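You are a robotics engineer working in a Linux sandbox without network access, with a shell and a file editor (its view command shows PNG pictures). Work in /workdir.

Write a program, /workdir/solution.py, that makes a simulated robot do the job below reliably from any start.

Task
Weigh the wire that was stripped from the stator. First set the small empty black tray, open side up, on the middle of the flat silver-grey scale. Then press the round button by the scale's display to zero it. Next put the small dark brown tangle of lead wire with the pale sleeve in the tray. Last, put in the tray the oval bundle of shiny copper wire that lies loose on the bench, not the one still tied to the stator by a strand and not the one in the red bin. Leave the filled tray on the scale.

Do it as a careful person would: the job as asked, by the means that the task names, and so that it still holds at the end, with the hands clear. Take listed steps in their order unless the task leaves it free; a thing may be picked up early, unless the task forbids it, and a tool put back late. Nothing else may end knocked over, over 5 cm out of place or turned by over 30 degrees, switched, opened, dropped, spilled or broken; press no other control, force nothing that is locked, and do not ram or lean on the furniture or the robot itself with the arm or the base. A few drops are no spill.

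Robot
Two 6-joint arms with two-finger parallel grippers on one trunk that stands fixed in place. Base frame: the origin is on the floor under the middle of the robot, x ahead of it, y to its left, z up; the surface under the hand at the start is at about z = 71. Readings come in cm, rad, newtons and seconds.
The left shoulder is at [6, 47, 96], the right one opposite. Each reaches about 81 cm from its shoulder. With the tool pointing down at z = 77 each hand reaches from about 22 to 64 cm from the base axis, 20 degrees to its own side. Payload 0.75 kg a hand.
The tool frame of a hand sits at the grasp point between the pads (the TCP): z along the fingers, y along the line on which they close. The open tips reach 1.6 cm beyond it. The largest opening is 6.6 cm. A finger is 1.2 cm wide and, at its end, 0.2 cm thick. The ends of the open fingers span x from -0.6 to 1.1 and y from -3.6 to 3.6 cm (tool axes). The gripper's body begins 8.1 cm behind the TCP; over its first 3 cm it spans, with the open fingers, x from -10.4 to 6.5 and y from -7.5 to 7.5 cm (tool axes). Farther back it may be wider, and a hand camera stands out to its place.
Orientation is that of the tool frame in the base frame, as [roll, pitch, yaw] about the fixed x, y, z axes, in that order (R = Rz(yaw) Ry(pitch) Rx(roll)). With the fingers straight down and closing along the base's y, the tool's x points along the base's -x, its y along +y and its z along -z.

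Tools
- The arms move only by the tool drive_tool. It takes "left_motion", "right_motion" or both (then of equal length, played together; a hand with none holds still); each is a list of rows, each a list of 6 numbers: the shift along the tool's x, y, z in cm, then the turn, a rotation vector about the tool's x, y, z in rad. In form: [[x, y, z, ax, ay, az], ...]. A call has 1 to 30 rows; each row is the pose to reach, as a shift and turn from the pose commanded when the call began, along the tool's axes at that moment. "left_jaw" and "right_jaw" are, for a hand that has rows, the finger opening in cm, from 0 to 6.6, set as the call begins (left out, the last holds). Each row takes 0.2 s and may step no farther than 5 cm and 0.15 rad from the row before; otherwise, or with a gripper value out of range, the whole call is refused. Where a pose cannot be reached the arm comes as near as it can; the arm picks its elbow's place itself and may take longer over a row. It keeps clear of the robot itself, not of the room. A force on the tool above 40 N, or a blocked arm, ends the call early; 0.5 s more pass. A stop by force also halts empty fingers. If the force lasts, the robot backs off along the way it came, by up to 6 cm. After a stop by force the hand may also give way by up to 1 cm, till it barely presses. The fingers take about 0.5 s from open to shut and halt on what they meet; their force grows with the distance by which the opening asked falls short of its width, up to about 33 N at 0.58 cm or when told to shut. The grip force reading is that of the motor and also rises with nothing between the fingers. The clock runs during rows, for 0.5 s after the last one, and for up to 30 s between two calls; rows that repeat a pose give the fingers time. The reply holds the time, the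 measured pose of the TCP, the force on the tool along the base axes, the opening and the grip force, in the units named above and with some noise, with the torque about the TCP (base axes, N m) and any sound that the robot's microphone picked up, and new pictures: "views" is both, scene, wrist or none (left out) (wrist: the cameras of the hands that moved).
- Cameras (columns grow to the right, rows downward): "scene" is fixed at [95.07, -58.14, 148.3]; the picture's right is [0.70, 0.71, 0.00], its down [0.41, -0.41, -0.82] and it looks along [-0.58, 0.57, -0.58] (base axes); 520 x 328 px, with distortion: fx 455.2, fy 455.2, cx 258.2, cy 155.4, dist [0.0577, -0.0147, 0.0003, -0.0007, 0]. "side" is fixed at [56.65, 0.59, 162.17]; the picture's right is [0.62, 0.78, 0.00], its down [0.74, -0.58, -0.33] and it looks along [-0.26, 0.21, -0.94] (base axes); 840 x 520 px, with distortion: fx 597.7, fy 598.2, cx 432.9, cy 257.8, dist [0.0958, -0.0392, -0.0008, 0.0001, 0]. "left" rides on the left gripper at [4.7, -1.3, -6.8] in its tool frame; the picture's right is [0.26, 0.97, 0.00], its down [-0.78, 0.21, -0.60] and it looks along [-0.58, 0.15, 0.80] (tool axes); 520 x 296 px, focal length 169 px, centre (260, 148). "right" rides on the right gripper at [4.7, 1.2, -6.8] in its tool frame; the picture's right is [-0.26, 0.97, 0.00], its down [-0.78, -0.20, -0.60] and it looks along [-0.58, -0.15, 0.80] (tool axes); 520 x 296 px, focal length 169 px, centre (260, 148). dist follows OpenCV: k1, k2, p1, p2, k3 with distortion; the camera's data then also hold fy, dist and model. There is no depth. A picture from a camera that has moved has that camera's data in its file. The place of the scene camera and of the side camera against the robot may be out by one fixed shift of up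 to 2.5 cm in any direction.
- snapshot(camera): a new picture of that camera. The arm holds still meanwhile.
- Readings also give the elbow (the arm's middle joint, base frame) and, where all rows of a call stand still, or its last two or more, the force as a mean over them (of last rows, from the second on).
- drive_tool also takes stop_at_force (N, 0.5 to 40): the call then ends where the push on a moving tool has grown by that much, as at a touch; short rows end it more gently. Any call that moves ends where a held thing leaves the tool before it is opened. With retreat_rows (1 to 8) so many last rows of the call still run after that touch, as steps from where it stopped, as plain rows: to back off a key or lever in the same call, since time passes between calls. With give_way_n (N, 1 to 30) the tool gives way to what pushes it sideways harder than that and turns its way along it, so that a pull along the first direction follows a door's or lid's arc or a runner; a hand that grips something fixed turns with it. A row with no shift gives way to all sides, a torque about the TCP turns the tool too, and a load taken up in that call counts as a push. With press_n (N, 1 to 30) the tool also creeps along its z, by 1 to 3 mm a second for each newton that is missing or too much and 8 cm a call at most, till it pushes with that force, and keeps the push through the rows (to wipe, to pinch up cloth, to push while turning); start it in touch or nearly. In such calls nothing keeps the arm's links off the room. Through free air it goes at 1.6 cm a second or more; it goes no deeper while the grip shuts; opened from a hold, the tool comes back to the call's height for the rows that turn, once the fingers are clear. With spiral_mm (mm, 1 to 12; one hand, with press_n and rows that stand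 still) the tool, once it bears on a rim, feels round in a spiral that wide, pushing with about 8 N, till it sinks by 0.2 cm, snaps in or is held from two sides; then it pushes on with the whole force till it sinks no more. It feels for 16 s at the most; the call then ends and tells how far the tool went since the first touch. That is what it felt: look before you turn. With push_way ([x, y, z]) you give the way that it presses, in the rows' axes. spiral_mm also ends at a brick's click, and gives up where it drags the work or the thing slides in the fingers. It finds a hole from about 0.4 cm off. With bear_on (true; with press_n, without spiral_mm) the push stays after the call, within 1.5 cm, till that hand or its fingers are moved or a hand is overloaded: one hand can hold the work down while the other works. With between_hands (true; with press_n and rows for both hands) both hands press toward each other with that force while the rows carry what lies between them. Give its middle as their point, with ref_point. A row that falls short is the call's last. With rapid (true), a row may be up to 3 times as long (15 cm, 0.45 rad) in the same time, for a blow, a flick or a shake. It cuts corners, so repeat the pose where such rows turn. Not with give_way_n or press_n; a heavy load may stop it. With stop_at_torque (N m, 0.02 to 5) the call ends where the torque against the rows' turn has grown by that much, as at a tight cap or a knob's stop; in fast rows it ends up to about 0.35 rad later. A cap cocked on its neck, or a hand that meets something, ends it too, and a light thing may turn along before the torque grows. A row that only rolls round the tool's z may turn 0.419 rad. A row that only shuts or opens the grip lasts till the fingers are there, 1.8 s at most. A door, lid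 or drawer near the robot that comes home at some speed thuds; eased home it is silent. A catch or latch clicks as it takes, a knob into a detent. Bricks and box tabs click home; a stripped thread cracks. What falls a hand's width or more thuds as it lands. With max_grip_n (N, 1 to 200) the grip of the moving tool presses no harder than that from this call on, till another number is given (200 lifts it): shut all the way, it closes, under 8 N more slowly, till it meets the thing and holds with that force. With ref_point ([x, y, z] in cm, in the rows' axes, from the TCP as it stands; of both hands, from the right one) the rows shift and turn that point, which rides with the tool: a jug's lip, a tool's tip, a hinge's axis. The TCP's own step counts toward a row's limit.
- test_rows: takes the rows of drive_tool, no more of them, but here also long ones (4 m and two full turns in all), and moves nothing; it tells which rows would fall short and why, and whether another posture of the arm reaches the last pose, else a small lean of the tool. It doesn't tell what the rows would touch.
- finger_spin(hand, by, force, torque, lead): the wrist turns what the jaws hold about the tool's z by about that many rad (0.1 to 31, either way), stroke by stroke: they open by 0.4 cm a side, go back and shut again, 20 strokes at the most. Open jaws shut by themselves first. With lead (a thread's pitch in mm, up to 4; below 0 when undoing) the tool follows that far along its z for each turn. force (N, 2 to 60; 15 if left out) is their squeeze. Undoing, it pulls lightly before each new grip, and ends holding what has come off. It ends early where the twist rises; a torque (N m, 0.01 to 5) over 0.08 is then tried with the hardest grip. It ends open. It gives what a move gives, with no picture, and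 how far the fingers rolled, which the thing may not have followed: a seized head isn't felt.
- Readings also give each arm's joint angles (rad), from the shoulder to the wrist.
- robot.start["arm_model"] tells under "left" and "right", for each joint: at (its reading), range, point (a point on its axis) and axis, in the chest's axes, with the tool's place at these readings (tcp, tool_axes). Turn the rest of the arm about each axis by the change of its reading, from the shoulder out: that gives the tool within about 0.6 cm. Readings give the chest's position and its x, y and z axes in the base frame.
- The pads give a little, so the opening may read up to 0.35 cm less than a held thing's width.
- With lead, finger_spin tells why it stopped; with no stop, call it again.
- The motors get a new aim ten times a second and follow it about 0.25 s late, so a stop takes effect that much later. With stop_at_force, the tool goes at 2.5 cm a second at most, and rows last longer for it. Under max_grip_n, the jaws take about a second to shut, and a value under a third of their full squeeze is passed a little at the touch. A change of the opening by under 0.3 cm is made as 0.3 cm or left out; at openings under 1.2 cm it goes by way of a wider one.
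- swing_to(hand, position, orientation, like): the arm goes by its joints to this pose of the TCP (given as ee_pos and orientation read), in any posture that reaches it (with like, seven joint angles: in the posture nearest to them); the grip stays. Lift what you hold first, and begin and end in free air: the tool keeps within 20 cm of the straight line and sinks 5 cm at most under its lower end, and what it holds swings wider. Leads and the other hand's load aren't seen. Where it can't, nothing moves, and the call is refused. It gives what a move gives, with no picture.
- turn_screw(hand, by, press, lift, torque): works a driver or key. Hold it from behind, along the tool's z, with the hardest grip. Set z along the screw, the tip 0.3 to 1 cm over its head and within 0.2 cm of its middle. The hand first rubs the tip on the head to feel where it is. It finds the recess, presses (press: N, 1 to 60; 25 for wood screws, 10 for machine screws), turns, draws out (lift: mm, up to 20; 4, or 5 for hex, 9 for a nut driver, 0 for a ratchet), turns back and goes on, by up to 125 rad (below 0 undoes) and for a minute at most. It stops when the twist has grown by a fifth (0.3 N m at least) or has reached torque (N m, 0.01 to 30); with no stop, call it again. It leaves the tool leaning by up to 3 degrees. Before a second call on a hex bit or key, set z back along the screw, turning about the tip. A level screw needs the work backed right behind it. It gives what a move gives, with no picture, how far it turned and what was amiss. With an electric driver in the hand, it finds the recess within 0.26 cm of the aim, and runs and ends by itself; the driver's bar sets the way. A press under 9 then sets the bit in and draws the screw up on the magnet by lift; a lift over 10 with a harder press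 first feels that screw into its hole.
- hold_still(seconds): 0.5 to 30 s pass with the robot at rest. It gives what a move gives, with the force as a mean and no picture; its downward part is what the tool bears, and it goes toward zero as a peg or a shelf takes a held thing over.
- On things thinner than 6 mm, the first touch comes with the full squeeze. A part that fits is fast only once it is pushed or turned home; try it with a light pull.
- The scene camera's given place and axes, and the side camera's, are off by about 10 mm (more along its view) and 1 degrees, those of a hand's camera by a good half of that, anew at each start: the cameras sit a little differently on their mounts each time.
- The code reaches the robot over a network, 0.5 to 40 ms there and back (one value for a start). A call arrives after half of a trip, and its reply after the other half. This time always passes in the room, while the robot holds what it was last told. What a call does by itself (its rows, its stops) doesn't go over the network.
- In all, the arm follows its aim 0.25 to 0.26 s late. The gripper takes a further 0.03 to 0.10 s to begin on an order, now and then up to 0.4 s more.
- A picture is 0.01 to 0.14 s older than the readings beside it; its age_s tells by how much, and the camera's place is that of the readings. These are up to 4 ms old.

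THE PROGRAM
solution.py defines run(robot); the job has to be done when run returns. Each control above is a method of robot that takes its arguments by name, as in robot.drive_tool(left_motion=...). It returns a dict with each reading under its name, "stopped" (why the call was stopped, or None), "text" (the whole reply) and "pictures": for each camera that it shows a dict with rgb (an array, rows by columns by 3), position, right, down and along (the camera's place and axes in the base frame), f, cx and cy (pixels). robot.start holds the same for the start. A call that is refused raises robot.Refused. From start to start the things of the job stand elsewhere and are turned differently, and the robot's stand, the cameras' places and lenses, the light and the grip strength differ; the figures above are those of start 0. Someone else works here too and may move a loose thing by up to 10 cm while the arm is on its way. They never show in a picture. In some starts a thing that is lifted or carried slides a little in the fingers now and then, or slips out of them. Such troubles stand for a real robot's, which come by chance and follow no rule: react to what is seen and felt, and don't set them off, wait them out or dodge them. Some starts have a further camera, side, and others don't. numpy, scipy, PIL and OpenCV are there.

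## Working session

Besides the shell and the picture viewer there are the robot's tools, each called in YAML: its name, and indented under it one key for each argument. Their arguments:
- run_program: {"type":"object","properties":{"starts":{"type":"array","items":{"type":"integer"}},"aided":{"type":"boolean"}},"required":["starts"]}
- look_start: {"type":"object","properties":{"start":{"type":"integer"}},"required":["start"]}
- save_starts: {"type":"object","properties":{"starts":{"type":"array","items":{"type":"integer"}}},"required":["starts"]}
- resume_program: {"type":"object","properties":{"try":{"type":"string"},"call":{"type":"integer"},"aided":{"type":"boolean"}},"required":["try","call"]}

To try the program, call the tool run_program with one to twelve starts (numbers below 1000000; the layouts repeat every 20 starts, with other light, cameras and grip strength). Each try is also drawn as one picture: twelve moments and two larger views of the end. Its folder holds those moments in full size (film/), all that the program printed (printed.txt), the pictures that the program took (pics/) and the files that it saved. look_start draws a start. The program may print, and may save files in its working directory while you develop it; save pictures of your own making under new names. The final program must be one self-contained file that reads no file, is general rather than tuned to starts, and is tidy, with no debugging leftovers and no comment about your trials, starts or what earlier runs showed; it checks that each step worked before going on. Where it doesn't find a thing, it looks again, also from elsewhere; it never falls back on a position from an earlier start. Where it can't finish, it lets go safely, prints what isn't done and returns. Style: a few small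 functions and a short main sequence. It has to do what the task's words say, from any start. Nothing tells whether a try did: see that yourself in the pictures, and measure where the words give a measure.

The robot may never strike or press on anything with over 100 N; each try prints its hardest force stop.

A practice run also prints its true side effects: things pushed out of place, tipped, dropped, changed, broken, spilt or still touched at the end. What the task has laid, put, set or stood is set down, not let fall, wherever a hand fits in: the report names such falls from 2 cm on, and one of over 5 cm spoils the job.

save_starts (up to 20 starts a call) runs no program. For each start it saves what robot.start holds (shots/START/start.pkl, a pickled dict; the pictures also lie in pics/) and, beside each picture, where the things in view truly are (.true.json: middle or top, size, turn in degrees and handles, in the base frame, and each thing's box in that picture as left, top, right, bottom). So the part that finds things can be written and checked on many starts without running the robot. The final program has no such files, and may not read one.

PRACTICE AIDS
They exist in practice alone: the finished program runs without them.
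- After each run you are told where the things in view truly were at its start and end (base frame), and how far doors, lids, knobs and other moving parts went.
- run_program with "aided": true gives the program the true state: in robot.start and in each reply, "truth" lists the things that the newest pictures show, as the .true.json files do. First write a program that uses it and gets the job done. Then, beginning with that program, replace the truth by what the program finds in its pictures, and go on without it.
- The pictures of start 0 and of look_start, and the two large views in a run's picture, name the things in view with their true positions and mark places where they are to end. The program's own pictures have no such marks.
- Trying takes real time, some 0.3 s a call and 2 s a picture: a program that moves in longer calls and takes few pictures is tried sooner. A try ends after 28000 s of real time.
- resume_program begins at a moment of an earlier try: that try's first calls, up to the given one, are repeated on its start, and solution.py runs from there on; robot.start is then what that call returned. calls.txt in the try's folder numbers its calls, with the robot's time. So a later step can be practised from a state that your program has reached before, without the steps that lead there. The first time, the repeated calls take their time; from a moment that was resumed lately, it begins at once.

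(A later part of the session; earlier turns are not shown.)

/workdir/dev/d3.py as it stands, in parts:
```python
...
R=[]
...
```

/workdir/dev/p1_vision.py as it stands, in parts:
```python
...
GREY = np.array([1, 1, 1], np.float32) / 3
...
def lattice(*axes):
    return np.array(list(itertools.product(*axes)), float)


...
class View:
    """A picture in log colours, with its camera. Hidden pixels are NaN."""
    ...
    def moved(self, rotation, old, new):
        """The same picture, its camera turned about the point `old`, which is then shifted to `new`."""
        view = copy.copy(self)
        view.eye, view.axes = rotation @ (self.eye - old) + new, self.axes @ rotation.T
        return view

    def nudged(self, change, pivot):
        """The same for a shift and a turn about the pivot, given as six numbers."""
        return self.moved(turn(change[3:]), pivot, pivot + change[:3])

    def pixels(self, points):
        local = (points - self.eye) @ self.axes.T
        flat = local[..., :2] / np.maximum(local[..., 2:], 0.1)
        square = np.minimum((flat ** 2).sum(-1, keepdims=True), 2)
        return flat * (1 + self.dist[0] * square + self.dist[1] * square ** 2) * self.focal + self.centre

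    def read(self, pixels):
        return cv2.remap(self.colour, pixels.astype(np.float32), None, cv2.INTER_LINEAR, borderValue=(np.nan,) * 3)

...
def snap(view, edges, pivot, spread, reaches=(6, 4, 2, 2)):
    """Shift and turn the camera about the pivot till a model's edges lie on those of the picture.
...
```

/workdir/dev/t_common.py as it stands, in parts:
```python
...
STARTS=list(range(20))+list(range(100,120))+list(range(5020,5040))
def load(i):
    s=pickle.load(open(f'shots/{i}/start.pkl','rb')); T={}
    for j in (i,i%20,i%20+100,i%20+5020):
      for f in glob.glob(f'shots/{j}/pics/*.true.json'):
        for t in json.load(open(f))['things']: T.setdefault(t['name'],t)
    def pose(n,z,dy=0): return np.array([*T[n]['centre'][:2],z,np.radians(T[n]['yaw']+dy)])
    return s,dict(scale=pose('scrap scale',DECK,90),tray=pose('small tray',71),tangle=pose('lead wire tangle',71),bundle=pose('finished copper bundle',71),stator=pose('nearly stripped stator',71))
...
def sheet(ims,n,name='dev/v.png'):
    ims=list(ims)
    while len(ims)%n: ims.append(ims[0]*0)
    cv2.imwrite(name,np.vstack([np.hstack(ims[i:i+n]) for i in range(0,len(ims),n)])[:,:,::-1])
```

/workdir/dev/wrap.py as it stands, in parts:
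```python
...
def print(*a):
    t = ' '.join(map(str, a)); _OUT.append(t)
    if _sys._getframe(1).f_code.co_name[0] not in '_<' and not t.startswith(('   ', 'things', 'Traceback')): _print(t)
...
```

```bash
cd /workdir; cat dev/t_common.py; cat dev/wrap.py; cat dev/lv.py; cat dev/ev.py; ls dev; ls shots | wc -l; ls runs | tail -30
```

```text
import sys,pickle,json,glob,time; sys.path.insert(0,'dev')
from p1_vision import *
np.set_printoptions(precision=2,suppress=True,linewidth=200)
STARTS=list(range(20))+list(range(100,120))+list(range(5020,5040))
def load(i):
    s=pickle.load(open(f'shots/{i}/start.pkl','rb')); T={}
    for j in (i,i%20,i%20+100,i%20+5020):
      for f in glob.glob(f'shots/{j}/pics/*.true.json'):
        for t in json.load(open(f))['things']: T.setdefault(t['name'],t)
    def pose(n,z,dy=0): return np.array([*T[n]['centre'][:2],z,np.radians(T[n]['yaw']+dy)])
    return s,dict(scale=pose('scrap scale',DECK,90),tray=pose('small tray',71),tangle=pose('lead wire tangle',71),bundle=pose('finished copper bundle',71),stator=pose('nearly stripped stator',71))
def wrap(a,p=np.pi): return (a+p/2)%p-p/2
def reg_start(s,T,cam):
    v=View(s['pictures'][cam]); c,sh=snap(v,scale_edges(T['scale']),v.eye,[2,2,2,.015,.015,.015],(20,14,10,6,4,2,2))
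    return v.moved(turn(c[3:]),v.eye,v.eye+c[:3]),sh
def reg_start(s,T,cam):
    v=View(s['pictures'][cam])
    p=find_scale(v,T['scale'],6,np.degrees(T['scale'][3])+np.arange(-9,10,3))
    if p is None: return None,0
    v=v.moved(turn(UP*(T['scale'][3]-p[3])),p[:3],T['scale'][:3])
    c,sh=snap(v,scale_edges(T['scale']),T['scale'][:3],[1,1,1.5,.015,.015,.05] if cam in('scene','side') else [1,1,1,.06,.06,.05],(8,6,4,2,2))
    return v.moved(turn(c[3:]),T['scale'][:3],T['scale'][:3]+c[:3]),sh
def show(p): return np.clip(np.exp(np.nan_to_num(p))-10,0,255).astype(np.uint8)
def grey(a,k): return np.repeat(np.clip(128+np.nan_to_num(a)*k,0,255).astype(np.uint8)[...,None],3,2)
def sheet(ims,n,name='dev/v.png'):
    ims=list(ims)
    while len(ims)%n: ims.append(ims[0]*0)
    cv2.imwrite(name,np.vstack([np.hstack(ims[i:i+n]) for i in range(0,len(ims),n)])[:,:,::-1])


# ---- development wrapper
import pickle as _pk, time as _tm, traceback as _tb, sys as _sys
np.set_printoptions(precision=2, suppress=True, linewidth=200)
_LOG = []; _B = []; _TR = {}; _OUT = []; _print = print
def print(*a):
    t = ' '.join(map(str, a)); _OUT.append(t)
    if _sys._getframe(1).f_code.co_name[0] not in '_<' and not t.startswith(('   ', 'things', 'Traceback')): _print(t)
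def _pack(v):
    d = dict(v.__dict__); c = d.pop("colour"); d["hid"] = np.packbits(np.isnan(c[..., 0]))
    d["rgb"] = np.clip(np.rint(np.exp(np.nan_to_num(c)) - 10), 0, 255).astype(np.uint8); return d
def _who(n=2):
    f = _sys._getframe(n); out = []
    while f and f.f_code.co_name not in ("run", "_run"):
        if not f.f_code.co_name.startswith(("_", "<")): out.append(f.f_code.co_name)
        f = f.f_back
    return "/".join(out[::-1])
class _Proxy:
    def __init__(s, r): s._r = r; s.start = r.start; s.Refused = r.Refused; s.n = 0; s.note(r.start)
    def note(s, rep):
        for t in rep.get("truth") or []:
            o = _TR.get(t["name"])
            if o and "centre" in t and (np.linalg.norm(np.subtract(o["centre"], t["centre"])) > 0.3) and t["name"] in ("small tray", "lead wire tangle", "finished copper bundle", "scrap scale", "nearly stripped stator"):
                print("   TRUTH", t["name"], t["centre"], t.get("yaw"), t.get("tilt"))
            _TR[t["name"]] = t
    def __getattr__(s, k):
        def call(**kw):
            rep = getattr(s._r, k)(**kw); s.n += 1; s.note(rep)
            if rep.get("stopped") or rep.get("heard"): print("   #%d" % s.n, "STOP", rep.get("stopped"), "HEARD", rep.get("heard"))
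            _LOG.append(dict(kind="call", n=s.n, name=k, kw=kw, reply={a: b for a, b in rep.items() if a != "pictures"}))
            return rep
        return call
def _wrap(cls, name, after):
    old = getattr(cls, name)
    def _new(self, *a, **k):
        r = old(self, *a, **k); after(self, r, *a, **k); return r
    setattr(cls, name, _new)
def _keep(tag, v, h=None):
    _LOG.append(dict(kind="view", tag=tag, who=_who(3), view=_pack(v), things=copy.deepcopy(_B[0].things), truth=dict(_TR), n=_B[0].robot.n,
                     hand=h and dict(pose=h.pose(), shift=h.shift, twist=h.twist, gap=float(h.reading("finger_gap")))))
def _ran(h, r, poses, touching=False):
    p, R = h.pose()
    print("#%d" % h.robot.n, "t%.0f" % h.reply["time_s"], h.side[0], _who(3), len(poses), "to", poses[-1][0], "err", p - poses[-1][0], "deg", np.degrees(turn_between(poses[-1][1], R)).round(1), "F", h.reading("force"), "gap", h.reading("finger_gap"))
_wrap(Hand, "follow", _ran)
_wrap(Hand, "look", lambda h, v: _keep(h.side, v, h))
_wrap(Hand, "grip", lambda h, r, g: print("#%d" % h.robot.n, "grip", round(float(g), 2), "->", h.reading("finger_gap"), h.reading("grasp_force")))
_wrap(Hand, "__init__", lambda h, r, *a: print("camera", h.side, h.mount))
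_wrap(Hand, "calibrate", lambda h, r, *a: print("calibrated", h.side, h.shift, np.degrees(turn_between(np.eye(3), h.twist))))
_wrap(Bench, "picture", lambda b, v, c: _keep(c, v))
_wrap(Bench, "find", lambda b, r, n, *a: print("find", n, _who(3), None if r is None else np.r_[r[:3], np.degrees(r[3])]))
_wrap(Bench, "plan", lambda b, r, n, *a: print("plan None") if r is None else print("plan", n, r[0].side, "pick", r[1][0], "z", r[1][1][:, 2], "x", r[1][1][:, 0], "place", r[2][0], "z", r[2][1][:, 2], "x", r[2][1][:, 0]))
_wrap(Bench, "__init__", lambda b, r, *a: _B.append(b))
_vd = view_display
def view_display(*a):
    r = _vd(*a); _OUT.append("   display %s %s" % r); return r
_run = run
def run(robot):
    _LOG.clear(); _OUT.clear(); _B.clear(); _TR.clear(); t0 = _tm.process_time()
    try: _run(_Proxy(robot))
    except Exception: print(_tb.format_exc()); _print("CRASH", _tb.format_exc()[-200:])
    finally:
        print("things", {k: np.r_[v[:3], np.degrees(v[3])] for k, v in _B[0].things.items() if v is not None}, "cpu", round(_tm.process_time() - t0, 1))
        open("out.txt", "w").write("\n".join(_OUT) + "\n")
        _pk.dump(_LOG, open("log.pkl", "wb"))
import sys,pickle,glob; sys.path.insert(0,'dev')
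from t_common import *
def unpack(d):
    v=View.__new__(View); v.__dict__.update({k:x for k,x in d.items() if k not in('rgb','hid')})
    v.colour=np.log(d['rgb'].astype(np.float32)+10); h=np.unpackbits(d['hid'])[:v.colour[...,0].size].reshape(v.colour.shape[:2])>0
    v.colour[h]=np.nan; return v
def log(r): return pickle.load(open(glob.glob(f'runs/{r}*/**/log.pkl',recursive=True)[0],'rb'))
def views(r): return [e for e in log(r) if e['kind']=='view']
if __name__=='__main__':
    V=views(sys.argv[1]); ims=[]
    sel=[int(a) for a in sys.argv[2:]] or range(len(V))
    for k in sel:
        e=V[k]; im=cv2.resize(e['view']['rgb'],(520,296)).copy()
        cv2.putText(im,f"{k} #{e['n']} {e['tag']} {e['who']}",(3,290),0,.5,(255,255,0),1); ims.append(im)
    sheet(ims,3)
import sys,glob,re
for d in sorted(sum([glob.glob(f'runs/{a}*') for a in sys.argv[1:]],[])):
    try: L=open(d+'/out.txt').read().split('\n')
    except OSError: continue
    out=[];tm=0;errs=[]
    for l in L:
        w=l.split()
        if l.startswith('find') and l.endswith('None'):
            if not (w[2].endswith('inspect') and w[1]!='tray'): out.append(w[1]+'@'+w[2].split('/')[-1]+'=None')
        elif l.startswith('find') and w[2].endswith('sightings') and w[1]!='scale': out.append(w[1]+'@sight')
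        elif 'STOP' in l and 'None HEARD click' not in l: out.append(l.strip()[:50]+'..'+l[-14:])
        elif l.startswith('camera') and 'False' in l: out.append(l[:18])
        elif l.startswith('plan'): out.append('P'+w[1][:3]+(w[2][0] if len(w)>2 else ''))
        elif l.startswith('#') and len(w)>3 and w[3].endswith('touch') and 'tare' not in l:
            e=[float(x) for x in re.search(r'err \[([^]]*)',l).group(1).split()]
            if max(map(abs,e))>.8: out.append(f"{w[0]}{w[3].split('/')[-2]}err{e}")
        elif not re.match(r'#|find|plan|camera|calibrated|things|   |$',l): out.append(l[:110])
    print(d[5:],'|',' ; '.join(out))
a1.py
a2.py
a3.py
a4.py
a5.py
a6.py
a7.py
a8.py
ab.py
all1.py
b1.py
base.py
bq.py
c1.py
c2.py
c3.py
c4.py
c5.py
cache.pkl
cache.py
cal.pkl
d1.py
d2.py
d3.py
drift.py
dry.py
dry2.py
ds.py
e1.py
e2.py
e3.py
ev.py
f1.py
f2.py
f3.py
f4.py
fr.py
fs.py
g1.py
g2.py
geo.py
h1.py
k1.py
k2.py
kin.py
logm.py
lv.py
m0.png
m1.png
m2.png
m3.png
mk.sh
mont.py
mv.py
old_p1.txt
old_p2.txt
old_p3.txt
ov.py
p1_before.py
p1_vision.py
p2_motion.py
p3_task.py
pe.py
pick.py
s1.py
s2.py
s3.py
s4.py
s5.py
solution_015.py
solution_016.py
summ.py
sv.pkl
t1.py
t2.py
t3.py
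t4.py
t5.py
t_common.py
v.png
v1.png
wrap.py
80
014_start712
014_start733
014_start755
014_start776
014_start798
015_start1000
015_start1001
015_start1002
015_start1003
015_start1004
015_start1005
015_start1006
015_start1007
015_start1008
015_start1009
015_start1010
015_start1011
016_start1003
016_start1008
016_start1012
016_start1013
016_start1014
016_start1015
016_start1016
016_start1017
016_start1018
016_start1019
016_start1022
016_start1030
017_start1003
```

```bash
cd /workdir; cat > dev/m1.py <<'E'
import sys; sys.path.insert(0,'dev')
from t_common import *
from scipy.spatial.transform import Rotation
exec(open('dev/p2_motion.py').read())
def toolview(s,side):
    p=np.array(s[side+'_ee_pos']); R=Rotation.from_euler('xyz',s[side+'_orientation']).as_matrix()
    return View(s['pictures'][side]).moved(R.T,p,np.zeros(3))
corners = np.array([[1.44, 4.41, -1], [0.9, 3.4, 1.52], [0.9, 3.27, 1.52],[-0.05, 3.27, 1.52], [-1.76, 3.7, -3.5]])
pieces = [(a + share * (b - a), b - a, -side * GREY) for side in (1, -1)
              for a, b in corners[[[0, 1], [2, 3], [3, 4]]] * [1, side, 1] for share in np.linspace(0.15, 0.85, 12)]
edges, spread = [np.array(part) for part in zip(*pieces)], [0.6, 0.6, 0.6, 0.008, 0.008, 0.008]
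if __name__=='__main__':
  A=[]
  for i in STARTS+list(range(1000,1020)):
    s=pickle.load(open(f'shots/{i}/start.pkl','rb'))
    for side in 'left','right':
        v=toolview(s,side)
        fits = [snap(v, edges, v.eye, spread, (first, 12, 6, 3, 2)) for first in (12, 20, 30)]
        c,sh=max(fits,key=lambda f:f[1]); A.append(c)
        d=max(np.abs(f[0]-c)[:3].max() for f in fits)
        if d>0.15 or sh<.95 or abs(c[3:]).max()>.02:
            print(i,side); 
            for f in fits: print('   ',f[0][:3],np.round(f[0][3:]*1000),round(f[1],2))
  A=np.array(A); print(A.mean(0),A.std(0)*[1,1,1,1000,1000,1000],abs(A).max(0)*[1,1,1,1000,1000,1000])
E
python dev/m1.py
```

```text
1 left
    [-0.18 -0.08 -0.02] [ 8.  1. -2.] 0.92
    [-0.17 -0.08 -0.02] [ 9.  0. -2.] 0.93
    [-0.18 -0.08 -0.02] [ 8.  1. -2.] 0.92
1 right
    [-0.05 -0.19 -0.26] [-2.  3.  4.] 0.93
    [-0.05 -0.19 -0.25] [-2.  2.  4.] 0.94
    [-0.05 -0.19 -0.25] [-2.  2.  4.] 0.93
2 right
    [-0.19  1.6  -0.32] [ 69.  30. 181.] 0.81
    [ 0.75 -0.14 -0.01] [ 0.  4. -1.] 1.0
    [ 0.76 -0.14 -0.01] [ 0.  3. -1.] 1.0
4 right
    [-0.36 -1.02 -0.41] [-59.  -1. -47.] 0.53
    [ 0.16 -0.37 -2.57] [-95.  -1.  -1.] 0.57
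    [-1.07 -0.88  0.98] [-1. -0. 12.] 0.92
6 left
    [-0.07 -0.22  0.25] [ 9.  2. -6.] 0.94
    [-0.07 -0.21  0.25] [10.  3. -5.] 0.94
    [-0.07 -0.22  0.25] [ 9.  3. -5.] 0.94
6 right
    [-0.2   0.91 -0.1 ] [ 35.  57. 123.] 0.79
    [ 0.77 -0.   -0.03] [ 1. 12. -4.] 1.0
    [ 0.77 -0.   -0.03] [ 1. 12. -4.] 1.0
8 left
    [0.26 0.21 0.09] [ 2. 22. -8.] 0.99
    [0.26 0.21 0.08] [ 2. 22. -8.] 0.99
    [0.27 0.22 0.09] [ 3. 21. -7.] 0.99
9 left
    [ 0.61 -0.66 -1.63] [ -2.   9. -24.] 0.85
    [ 0.6  -0.64 -1.65] [ -1.  11. -22.] 0.83
    [ 0.63 -0.67 -1.66] [ -2.   8. -24.] 0.85
10 left
    [-0.06  0.14  0.56] [ 11.   7. -18.] 0.67
    [-0.24  0.55  1.26] [3. 3. 7.] 1.0
    [-0.24  0.55  1.26] [3. 3. 7.] 1.0
11 left
    [-0.05  0.2   0.85] [-3.  3. 16.] 0.4
    [-0.42  0.54  1.64] [  5. -26. -16.] 0.65
    [-1.05  0.49 -0.34] [-33.   8.  19.] 0.76
11 right
    [-0.61 -0.21 -0.5 ] [-20.   1.  -4.] 0.93
    [-0.82 -0.55  0.37] [ -6.  -1. -21.] 0.85
    [-0.82 -0.56  0.37] [ -6.  -1. -21.] 0.85
15 left
    [ 0.37  0.31 -0.62] [ 5. 21.  2.] 0.99
    [ 0.35  0.3  -0.64] [ 4. 23.  1.] 0.99
    [ 0.36  0.3  -0.62] [ 4. 22.  1.] 0.97
15 right
    [-0.51 -0.46  0.7 ] [ 5. -0. 16.] 0.9
    [-0.12 -0.89 -0.38] [  6.  -3. -12.] 1.0
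    [-0.12 -0.88 -0.38] [  7.  -3. -11.] 1.0
17 left
    [-0.41  0.19  0.91] [-12.  -0. -31.] 0.86
    [ 0.03  0.7  -0.19] [-8. -5.  3.] 1.0
    [ 0.04  0.71 -0.18] [-8. -6.  3.] 1.0
17 right
    [ 0.41  0.51 -0.88] [ 1.  3. 42.] 0.4
    [ 0.26  0.97 -1.02] [ 3. -3. 22.] 0.43
    [-0.49  0.8   0.67] [-11.  -4. -27.] 0.86
19 left
    [-0.27 -1.09 -1.52] [  -5.   92. -166.] 0.62
    [ 0.91  0.15 -0.27] [ -1.   1. -10.] 0.99
    [ 0.91  0.15 -0.27] [-1.  1. -9.] 1.0
100 left
    [-0.09 -0.2  -0.27] [  4.   0. -52.] 0.81
    [-0.34  0.48  0.84] [ -2.  -7. -11.] 0.96
    [-0.33  0.48  0.85] [ -2.  -8. -11.] 0.96
102 left
    [ 0.27 -0.59  0.18] [-12.   0. -45.] 0.89
    [ 0.28 -0.57  0.18] [-11.  -0. -44.] 0.86
    [ 0.89 -0.02 -1.18] [-3. -2.  1.] 0.99
106 left
    [ 0.51 -0.2   0.29] [ 5. 17. 24.] 0.89
    [ 0.6  -0.55 -0.25] [11. 22.  2.] 0.97
    [ 0.59 -0.56 -0.25] [10. 23.  1.] 0.97
112 right
    [-0.07  0.18 -1.11] [ -8.   1. -46.] 0.57
    [-0.49  0.91 -0.07] [-6. -4.  0.] 0.99
    [-0.49  0.91 -0.07] [-7. -4.  0.] 0.99
113 left
    [-1.04 -1.73  1.39] [ -64.  -21. -226.] 0.65
    [-0.84 -0.11 -0.13] [11.  2. -0.] 0.97
    [-0.84 -0.1  -0.13] [12.  2. -0.] 0.97
114 left
    [-0.25  0.28 -0.12] [ 15.  10. -35.] 0.67
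    [-0.26  0.27 -0.13] [ 14.  11. -36.] 0.67
    [-0.51  0.76  1.1 ] [-9. -2. -7.] 0.99
115 left
    [ 0.19 -0.26  0.55] [ 6. -4.  2.] 0.93
    [ 0.19 -0.26  0.55] [ 6. -4.  1.] 0.93
    [ 0.19 -0.26  0.55] [ 6. -4.  1.] 0.94
5020 right
    [ 1.04 -1.57  1.09] [   4. -183. -199.] 0.58
    [-0.76 -0.47 -0.2 ] [ 2. -3. -3.] 1.0
    [-0.76 -0.47 -0.2 ] [ 2. -3. -3.] 1.0
5024 left
    [-0.17  0.33 -1.31] [ 44.  11. -32.] 0.81
    [-0.42  0.75  0.21] [14. -9. -6.] 1.0
    [-0.42  0.75  0.21] [ 14. -10.  -6.] 1.0
5029 left
    [-0.15 -1.1  -1.02] [   5.   71. -151.] 0.81
    [ 0.8  -0.07 -0.03] [  9.  -2. -20.] 1.0
    [ 0.8  -0.07 -0.04] [  9.  -1. -20.] 1.0
5033 left
    [ 0.59 -0.6   0.04] [-17.  18. -55.] 0.83
    [ 0.58 -0.6   0.04] [-17.  20. -56.] 0.83
    [ 0.59 -0.6   0.04] [-17.  19. -56.] 0.83
5035 left
    [ 0.3  -0.17 -0.22] [ 2.  2. -1.] 0.94
    [ 0.29 -0.18 -0.22] [ 2.  3. -1.] 0.94
    [ 0.3  -0.18 -0.22] [ 2.  2. -1.] 0.94
1001 right
    [ 0.07  0.05 -0.28] [-7. -5.  1.] 0.94
    [ 0.06  0.05 -0.29] [-7. -3.  1.] 0.94
    [ 0.07  0.04 -0.29] [-8. -4.  1.] 0.94
1003 left
    [-0.06  0.22  0.85] [-19.  -2. -59.] 0.85
    [-0.06  0.22  0.85] [-19.  -2. -59.] 0.85
    [-0.06  0.24  0.84] [-18.  -2. -58.] 0.86
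1003 right
    [ 0.25 -0.05 -0.83] [  1.  -3. -19.] 0.44
    [ 0.28 -0.98 -2.22] [-47.   5.   3.] 0.54
    [-0.58 -1.39  0.32] [ 2. -2.  5.] 1.0
1004 left
    [ 0.15 -0.16 -0.26] [12.  1.  3.] 0.94
    [ 0.15 -0.16 -0.27] [12.  1.  3.] 0.94
    [ 0.15 -0.17 -0.26] [11.  2.  3.] 0.94
1004 right
    [-0.55 -1.13  0.27] [-142.   12.  -63.] 0.74
    [-0.59  0.37  0.55] [-4. -0.  4.] 1.0
    [-0.58  0.38  0.55] [-4. -1.  4.] 1.0
1010 left
    [ 0.52  1.29 -0.74] [ 47.  30. 130.] 0.71
    [ 1.08  0.07 -0.68] [ -4.   0. -10.] 1.0
    [ 1.09  0.07 -0.68] [ -4.   0. -10.] 1.0
1010 right
    [ 0.02  0.12 -0.41] [-1. 10. 28.] 0.79
    [-0.22 -0.48  0.61] [ 5.  4. -7.] 1.0
    [-0.23 -0.48  0.6 ] [ 5.  5. -7.] 1.0
1011 right
    [ 0.61 -0.05 -0.43] [ -2.   5. -23.] 0.85
    [ 0.6  -0.06 -0.44] [ -2.   6. -24.] 0.85
    [ 0.74  0.35 -1.14] [-9. 10.  2.] 1.0
1013 left
    [-0.33 -0.03  0.75] [  2.  -1. -52.] 0.93
    [ 0.13  0.43 -0.55] [ -2.   5. -17.] 1.0
    [ 0.12  0.42 -0.55] [ -2.   5. -18.] 1.0
1015 left
    [ 0.05 -0.57 -0.03] [ 1. -1.  4.] 0.96
    [ 0.05 -0.57 -0.03] [ 1. -2.  4.] 0.96
    [ 0.21 -0.43 -0.57] [-0.  5. 17.] 0.76
1015 right
    [-0.49  0.18  1.08] [-4.  5. -2.] 1.0
    [-0.7  -0.35  1.67] [ -9.  13. -32.] 0.85
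    [-0.7  -0.37  1.65] [-11.  15. -33.] 0.85
1018 right
    [-0.01 -1.96  0.36] [ -83.  -40. -220.] 0.57
    [ 0.32 -1.67  1.75] [  -2. -146. -213.] 0.61
    [-1.07 -0.5   0.6 ] [ 3.  1. -4.] 0.99
[-0.01  0.02 -0.02 -0.    0.   -0.  ] [0.45 0.35 0.52 6.57 6.45 9.04] [ 1.08  1.39  1.63 33.4  22.3  58.24]
```

```bash
cd /workdir; cat > dev/m2.py <<'E'
import sys; sys.path.insert(0,'dev')
from m1 import *
def multi(v):
    fits=[]
    for st in lattice(*[(-0.8,0,0.8)]*3,[0],[0],[0]):
        c,sh=snap(v.nudged(st,v.eye),edges,v.eye+st[:3],spread,(12,6,3,2)); fits.append((st+c,sh))
    return fits
def score(f): return f[1]-0.005*np.sum((f[0]/spread)**2)
if __name__=='__main__':
  A=[];ims=[]
  for i in STARTS+list(range(1000,1020)):
    s=pickle.load(open(f'shots/{i}/start.pkl','rb'))
    for side in 'left','right':
        v=toolview(s,side)
        old=max([snap(v, edges, v.eye, spread, (first, 12, 6, 3, 2)) for first in (12, 20, 30)],key=lambda f:f[1])
        t=time.time(); fits=multi(v); t=time.time()-t
        c,sh=max(fits,key=lambda f:f[1]); c2,sh2=max(fits,key=score); A.append(c2)
        n=sum(abs(f[0]-c2)[:3].max()<.15 for f in fits)
        if abs(old[0]-c2)[:3].max()>.12 or abs(c-c2)[:3].max()>.12 or sh2<.93 or n<3:
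            print(i,side,'n',n,'t',round(t,1))
            for f in old,(c,sh),(c2,sh2): print('   ',f[0][:3],np.round(f[0][3:]*1000),round(f[1],2))
            im=cv2.resize(s['pictures'][side]['rgb'],None,fx=2,fy=2)
            for cc,col in (old[0],(255,0,0)),(c2,(0,255,0)):
                for p in v.nudged(cc,v.eye).pixels(edges[0]): cv2.circle(im,tuple(np.rint(p*2+.5).astype(int).tolist()),1,col,-1)
            im=im[200:,150:-150].copy(); cv2.putText(im,f'{i} {side}',(5,20),0,.6,(255,255,0),2); ims.append(im)
  A=np.array(A); print(A.mean(0),A.std(0)*[1,1,1,1000,1000,1000],abs(A).max(0)*[1,1,1,1000,1000,1000])
  sheet(ims[:12],2)
E
time python dev/m2.py
```

```text
4 right n 3 t 1.4
    [-1.07 -0.88  0.98] [-1. -0. 12.] 0.92
    [-1.07 -0.89  0.98] [-2.  0. 12.] 0.92
    [-1.07 -0.89  0.98] [-3.  0. 11.] 0.92
9 left n 4 t 1.1
    [ 0.61 -0.66 -1.63] [ -2.   9. -24.] 0.85
    [ 0.48 -0.27 -1.27] [ 7. 14. -3.] 0.88
    [ 0.48 -0.27 -1.27] [ 7. 14. -3.] 0.88
10 left n 2 t 1.0
    [-0.24  0.55  1.26] [3. 3. 7.] 1.0
    [-0.24  0.55  1.25] [3. 3. 7.] 1.0
    [-0.24  0.55  1.25] [3. 3. 7.] 1.0
11 left n 1 t 1.1
    [-1.05  0.49 -0.34] [-33.   8.  19.] 0.76
    [-0.2   0.84 -0.09] [ 10. -65.   2.] 0.79
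    [-0.49  0.82 -0.27] [ 7.  6. -3.] 0.71
17 right n 3 t 1.2
    [-0.49  0.8   0.67] [-11.  -4. -27.] 0.86
    [-0.49  0.78  0.64] [-14.  -3. -28.] 0.86
    [-0.49  0.8   0.67] [-10.  -3. -27.] 0.86
102 left n 2 t 1.0
    [ 0.89 -0.02 -1.18] [-3. -2.  1.] 0.99
    [ 0.88 -0.04 -1.18] [-3. -1. -0.] 0.99
    [ 0.89 -0.03 -1.18] [-3. -2.  0.] 0.99
5033 left n 1 t 0.8
    [ 0.59 -0.6   0.04] [-17.  18. -55.] 0.83
    [ 1.25  0.05 -1.24] [-4. 11. -4.] 1.0
    [ 1.25  0.05 -1.24] [-4. 11. -4.] 1.0
1003 left n 4 t 0.8
    [-0.06  0.24  0.84] [-18.  -2. -58.] 0.86
    [ 0.37  0.83 -0.28] [-12.  -0. -16.] 0.99
    [ 0.37  0.83 -0.28] [-12.  -0. -16.] 0.99
1003 right n 1 t 1.2
    [-0.58 -1.39  0.32] [ 2. -2.  5.] 1.0
    [-0.58 -1.39  0.32] [ 2. -2.  5.] 1.0
    [-0.58 -1.39  0.32] [ 2. -2.  5.] 1.0
1015 right n 2 t 1.0
    [-0.49  0.18  1.08] [-4.  5. -2.] 1.0
    [-0.49  0.19  1.08] [-3.  4. -1.] 1.0
    [-0.49  0.19  1.08] [-3.  4. -1.] 1.0
[ 0.    0.03 -0.03  0.    0.   -0.  ] [0.45 0.36 0.52 5.56 5.9  6.11] [ 1.25  1.39  1.27 18.67 20.99 26.66]
real	3m0.563s
user	2m59.542s
sys	0m0.283s
```

View /workdir/dev/v.png

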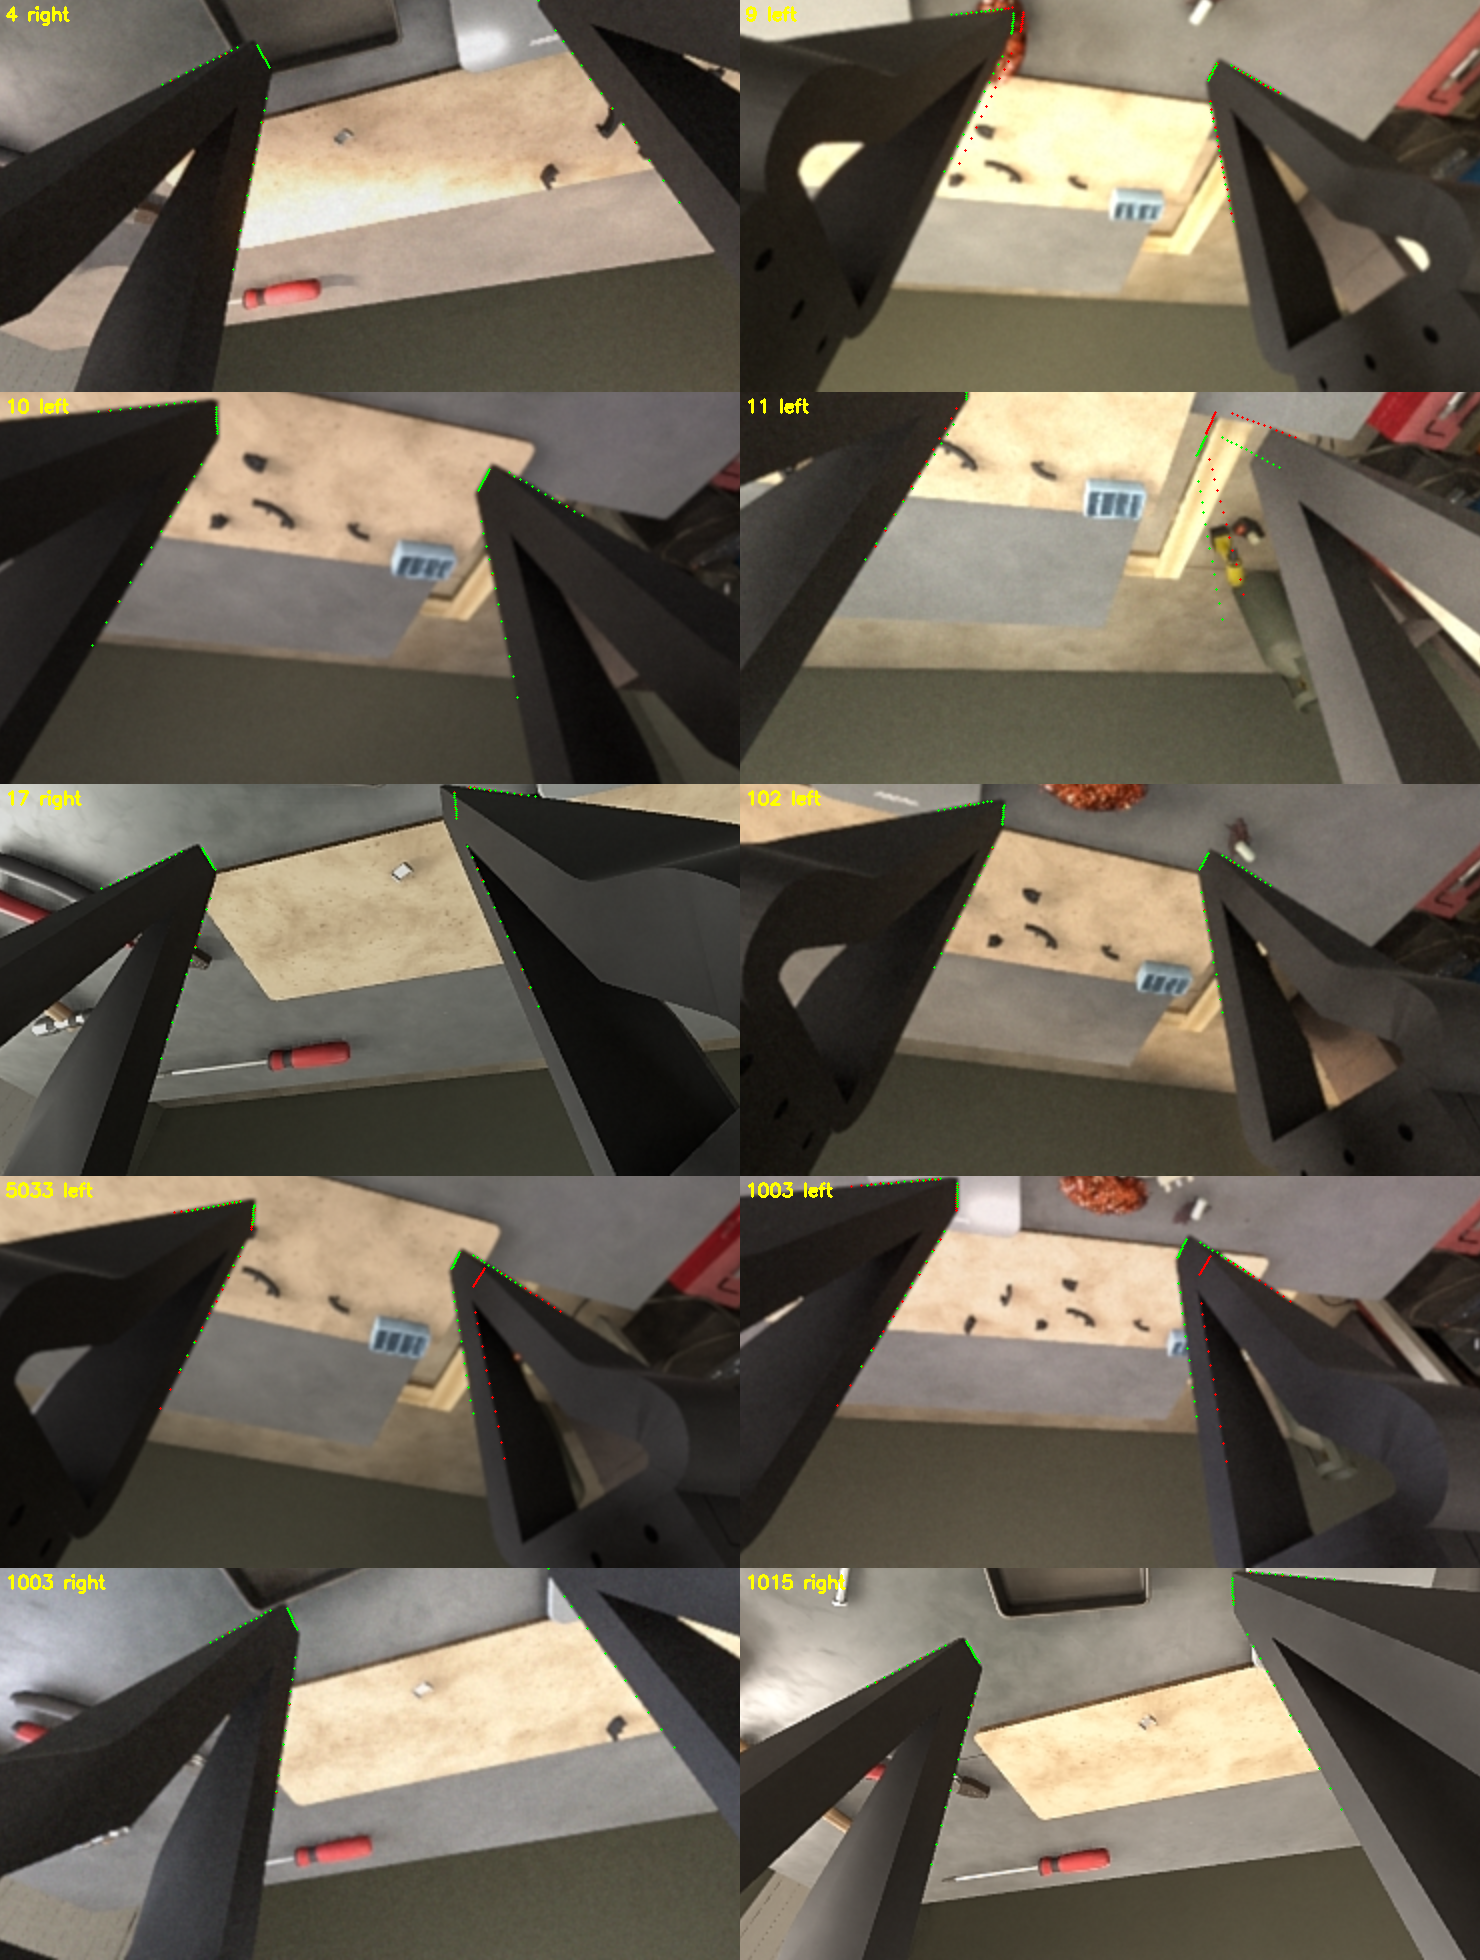

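```bash
cd /workdir; ls runs/016_start1003/pics | head -20; cat runs/016_start1003/pics/$(ls runs/016_start1003/pics | grep json | sed -n 6p); head -30 runs/016_start1003/out.txt; nproc
```

```text
000_left.json
000_left.png
000_right.json
000_right.png
000_scene.json
000_scene.png
000_side.json
000_side.png
004_scene.json
004_scene.png
006_right.json
006_right.png
009_right.json
009_right.png
013_left.json
013_left.png
015_left.json
015_left.png
018_scene.json
018_scene.png
{"position": [30.07, -1.79, 97.88], "right": [-0.259, 0.965, 0.0431], "down": [0.6273, 0.1341, 0.7672], "along": [0.7345, 0.2257, -0.6399], "f": 169.0, "cx": 260.0, "cy": 148.0, "age_s": 0.029}camera left [-0.06  0.24  0.84 -0.02 -0.   -0.06]
camera right [-0.58 -1.39  0.32  0.   -0.    0.01]
#1 t3 l persist/survey/sightings/picture/park/travel 8 to [ 32.99  44.64 102.  ] err [-0.09  0.06  0.07] deg [-0.5 -0.   0.1] F [13.1 -1.9  4. ] gap 6.6
#2 t6 r persist/survey/sightings/picture/park/travel 12 to [ 32.99 -44.66 102.  ] err [-0.11 -0.    0.13] deg [ 0.7 -0.2  0.1] F [12.5  2.7  2.1] gap 6.6
find scale persist/survey/sightings [46.66  6.66 72.8   0.72]
#4 t11 r persist/survey/calibrate/look_at/look_from/travel 17 to [35.86  0.42 93.35] err [ 0.27 -0.38 -0.89] deg [-1.3  0.  -0.4] F [-11.3 -19.   -3.7] gap 6.6
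calibrated right [-0.08 -0.62  0.14] [ 3.06 -1.56  0.2 ]
#6 t13 r persist/survey/calibrate/look_at/look_from/travel 4 to [38.    1.66 83.66] err [-0.09  0.33 -0.07] deg [0.1 0.1 0.2] F [-12.8 -20.2   1.7] gap 6.6
calibrated right [ 0.07 -0.67  0.17] [ 3.29 -1.32 -0.01]
#8 t18 r persist/survey/calibrate/look_at/look_from/park/travel 19 to [ 33.06 -45.33 102.17] err [-0.09 -0.13 -0.17] deg [ 1.3 -0.4 -0.2] F [ 0.3  1.4 -9.2] gap 6.6
#9 t22 l persist/survey/calibrate/look_at/look_from/travel 14 to [39.66  6.66 95.8 ] err [-0.03  0.15 -0.96] deg [ 1.   0.1 -0.2] F [-14.8  19.3  -5.1] gap 6.6
calibrated left [-0.14 -1.93  1.09] [ 1.65 -4.97 -7.31]
#11 t24 l persist/survey/calibrate/look_at/look_from/travel 4 to [39.66  6.66 85.8 ] err [-0.24 -0.06 -0.07] deg [ 0.1  0.3 -0.3] F [ 1.3 -2.9  5.1] gap 6.6
calibrated left [ 0.1  -1.57  1.14] [ 0.74 -4.55 -8.28]
#13 t28 l persist/survey/picture/park/travel 15 to [ 33.09  43.07 103.14] err [-0.16 -0.08  0.03] deg [-1.   0.2  0.3] F [ 3.2 -1.4 -9.3] gap 6.6
find stator persist/survey [ 29.2  30.6  71.  132. ]
find tray persist/survey [ 40.23 -21.84  71.    97.53]
find tangle persist/survey [ 48.26  38.58  71.   151.68]
find bundle persist/survey [45.97 26.77 71.   92.52]
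#16 t31 l persist/survey/look_at/look_from/travel 6 to [ 22.2  30.6 106. ] err [-0.16  0.14  0.06] deg [ 0.2 -0.6 -0.2] F [ 2.9 -1.2 -9.2] gap 6.6
find stator persist/survey [ 34.   28.8  71.  126. ]
plan tray right pick [ 41.48 -29.05  73.3 ] z [ 0.68  0.09 -0.73] x [-0.73 -0.1  -0.68] place [48.85 -0.63 75.1 ] z [ 0.68  0.01 -0.73] x [-0.73 -0.01 -0.68]
#18 t36 l persist/put/approach/close_look/look_at/look_from/park/travel 6 to [ 33.09  43.07 103.14] err [ 0.05 -0.01 -0.37] deg [0.1 0.5 0.1] F [-11.1   0.4  -4.1] gap 6.6
#19 t39 r persist/put/approach/close_look/look_at/look_from/travel 10 to [ 37.26 -22.24  91.  ] err [ 0.1  -0.14 -0.46] deg [-0.7  0.6 -0.1] F [-10.2 -10.2  -0.3] gap 6.6
find tray persist/put/approach/close_look [ 40.   -21.43  71.    98.05]
#21 grip 3.6 -> 3.61 0.0
#22 t44 r persist/put/carry/travel 10 to [ 37.94 -29.1   76.96] err [0.25 0.2  0.18] deg [ 0.1 -0.1  0.3] F [3.  3.9 5.5] gap 3.61
#23 t46 r persist/put/carry/take/touch 8 to [ 41.31 -28.62  73.3 ] err [0.47 0.35 0.74] deg [ 1.1 -1.2 -0.4] F [-7.8 -6.5 17.8] gap 3.59
#24 t48 r persist/put/carry/take/touch 2 to [ 41.31 -28.62  74.34] err [0.14 0.03 0.14] deg [ 0.3 -0.4 -0.6] F [  6.3   6.4 -13.7] gap 3.61
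#25 grip 0.0 -> 0.0 26.0
2
```

```bash
cd /workdir; cat > dev/m3.py <<'E'
import sys; sys.path.insert(0,'dev')
from m2 import *
from multiprocessing import Pool
s0=pickle.load(open('shots/0/start.pkl','rb'))
def tv(side,f):
    v=toolview(s0,side); v.colour=np.log(cv2.imread(f)[:,:,::-1].astype(np.float32)+10); return v
def job(a):
    d,side=a; F=sorted(glob.glob(f'{d}/pics/*_{side}.png'))[:3]
    V=[tv(side,f) for f in F]
    out=[max(multi(v),key=score) for v in V]
    m=copy.copy(V[0]); m.colour=np.mean([v.colour for v in V],axis=0)
    out.append(max(multi(m),key=score))
    out.append(max([snap(m, edges, m.eye, spread, (first, 12, 6, 3, 2)) for first in (12, 20, 30)],key=score))
    return d,side,out
if __name__=='__main__':
    cv2.setNumThreads(1)
    D=sorted(glob.glob('runs/01[3-6]_*'))
    R=Pool(2).map(job,[(d,s) for d in D for s in('left','right')])
    pickle.dump(R,open('dev/mounts.pkl','wb'))
    for d,side,out in R:
        ref=np.median([o[0] for o in out],axis=0)
        dev=[abs(o[0]-ref)[:3].max() for o in out]
        if max(dev)>.12 or min(o[1] for o in out)<.92: print(d[5:],side,ref[:3],'dev',np.array(dev),'share',np.array([o[1] for o in out]))
    print(len(R))
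E
export OMP_NUM_THREADS=1; time python dev/m3.py
```

```text
013_start477 left [-0.21 -0.24 -0.05] dev [0.02 0.02 0.14 0.   0.  ] share [1.   1.   0.97 1.   1.  ]
013_start498 right [-0.33  0.26  0.38] dev [0.01 0.02 0.03 0.01 0.01] share [0.99 0.99 0.89 1.   1.  ]
014_start649 left [ 0.19  0.1  -0.5 ] dev [0.04 0.01 0.25 0.   0.  ] share [0.99 0.99 0.83 1.   1.  ]
014_start691 right [-0.    0.37 -0.26] dev [0.23 0.02 0.02 0.01 0.01] share [0.89 0.99 0.92 1.   1.  ]
014_start712 right [0.52 0.21 0.03] dev [0.05 0.02 0.01 0.01 0.01] share [1.   0.89 1.   1.   1.  ]
014_start733 left [-0.27  0.04  0.56] dev [0.01 0.05 0.02 0.   0.  ] share [1.   0.83 0.97 1.   1.  ]
014_start755 left [-0.16  0.02  0.64] dev [0.02 0.03 0.49 0.02 0.02] share [0.93 0.99 0.85 0.99 1.  ]
015_start1000 left [ 0.04 -0.45 -0.53] dev [0.02 0.03 0.02 0.01 0.01] share [1.   0.88 1.   1.   1.  ]
015_start1003 right [-0.54 -1.04  0.35] dev [0.23 0.84 0.19 0.85 1.37] share [1.   0.79 0.97 0.86 0.61]
015_start1006 left [-0.37  0.11 -0.15] dev [0.01 0.03 0.44 0.   0.01] share [0.99 0.92 0.88 1.   1.  ]
016_start1003 right [-0.53 -0.98  0.36] dev [0.29 0.86 0.25 0.85 1.35] share [1.   0.85 1.   0.88 0.72]
016_start1017 left [-0.2   0.65  0.33] dev [0.01 0.12 0.03 0.01 0.  ] share [1.   0.88 0.99 1.   1.  ]
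016_start1018 left [ 0.32 -0.25 -0.26] dev [0.   0.22 0.02 0.01 0.01] share [0.99 0.81 1.   1.   1.  ]
016_start1018 right [-1.08 -0.39  0.65] dev [0.03 0.01 0.03 0.   0.  ] share [1.   1.   0.92 1.   1.  ]
016_start1019 left [ 0.02 -0.28  0.43] dev [0.01 0.02 0.02 0.   0.01] share [1.   0.92 1.   1.   0.99]
92
real	3m17.966s
user	6m23.157s
sys	0m0.582s
```

```bash
cd /workdir; cat > dev/m4.py <<'E'
import sys; sys.path.insert(0,'dev')
from m2 import *
from multiprocessing import Pool
def grid(view,cap=1.0):
    points,tangents,mixes=edges
    across=np.cross(points-view.eye,tangents)
    across*=0.15/np.linalg.norm(across,axis=1,keepdims=True)
    shifts=lattice(*[np.arange(-2,2.1,0.2)]*3)
    high,low=((view.read(view.pixels(points+side*across-shifts[:,None]))*mixes).sum(axis=2) for side in(-1,1))
    first=np.r_[shifts[np.nansum(np.clip(high-low,-cap,cap),axis=1).argmax()],0,0,0]
    view=view.nudged(first,view.eye)
    c,sh=snap(view,edges,view.eye,spread,(6,3,2))
    return first+c,sh
def job(a):
    d,side=a; F=sorted(glob.glob(f'{d}/pics/*_{side}.png'))[:3]
    s=log0(d,side)
    V=[]
    for f in F:
        v=copy.copy(s); v.colour=np.log(cv2.imread(f)[:,:,::-1].astype(np.float32)+10); V.append(v)
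    out=[grid(v,CAP) for v in V]
    for n in 2,3:
        m=copy.copy(V[0]); m.colour=np.mean([v.colour for v in V[:n]],axis=0); out.append(grid(m,CAP))
    return d,side,out
def log0(d,side):
    L=pickle.load(open(d+'/log.pkl','rb')); f=sorted(glob.glob(f'{d}/pics/*_{side}.json'))[1]
    j=json.load(open(f)); n=int(f.split('/')[-1][:3])
    e=[e for e in L if e['kind']=='call' and e['name']=='snapshot' and e['kw']['camera']==side][0]
    r=[x for x in L if x['kind']=='call' and x['n']<=e['n'] and side+'_ee_pos' in x['reply']][-1]['reply']
    p=np.array(r[side+'_ee_pos']); R=Rotation.from_euler('xyz',r[side+'_orientation']).as_matrix()
    j['rgb']=cv2.imread(f[:-4]+'png')[:,:,::-1]
    return View(j).moved(R.T,p,np.zeros(3))
if __name__=='__main__':
  cv2.setNumThreads(1)
  for CAP in 0.3,0.6,1.2:
    print('CAP',CAP)
    for i in STARTS+list(range(1000,1020)):
        s=pickle.load(open(f'shots/{i}/start.pkl','rb'))
        for side in 'left','right':
            c,sh=grid(toolview(s,side),CAP)
            if sh<.92 or abs(c[3:]).max()>.025: print(i,side,c[:3],np.round(c[3:]*1000),round(sh,2))
    D=sorted(glob.glob('runs/01[3-6]_*'))
    R=Pool(2).map(job,[(d,s) for d in D for s in('left','right')])
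    for d,side,out in R:
        ref=np.median([o[0] for o in out],axis=0)
        dev=[abs(o[0]-ref)[:3].max() for o in out]
        if max(dev[3:])>.08 or max(dev)>.2 or min(o[1] for o in out[3:])<.95: print(d[5:],side,ref[:3],'dev',np.array(dev),'share',np.array([o[1] for o in out]))
E
export OMP_NUM_THREADS=1; time python dev/m4.py
```

```text
CAP 0.3
1 left [-0.17 -0.08 -0.02] [ 9.  1. -2.] 0.92
4 right [-1.07 -0.9   0.98] [-3. -0. 11.] 0.92
9 left [ 0.62 -0.67 -1.63] [ -3.   9. -24.] 0.85
11 left [-1.42  0.26  1.  ] [-12.   5.  10.] 0.85
11 right [-0.82 -0.54  0.38] [ -5.  -2. -20.] 0.85multiprocessing.pool.RemoteTraceback: 
"""
Traceback (most recent call last):
  File "/workdir/dev/m4.py", line 16, in job
    s=log0(d,side)
  File "/workdir/dev/m4.py", line 28, in log0
    r=[x for x in L if x['kind']=='call' and x['n']<=e['n'] and side+'_ee_pos' in x['reply']][-1]['reply']
      ~~~~~~~~~~~~~~~~~~~~~~~~~~~~~~~~~~~~~~~~~~~~~~~~~~~~~~~~~~~~~~~~~~~~~~~~~~~~~~~~~~~~~~~^^^^
IndexError: list index out of range
"""

The above exception was the direct cause of the following exception:

Traceback (most recent call last):
  File "/workdir/dev/m4.py", line 42, in <module>
    R=Pool(2).map(job,[(d,s) for d in D for s in('left','right')])
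IndexError: list index out of range

real	1m15.607s
user	1m43.489s
sys	0m9.541s
```

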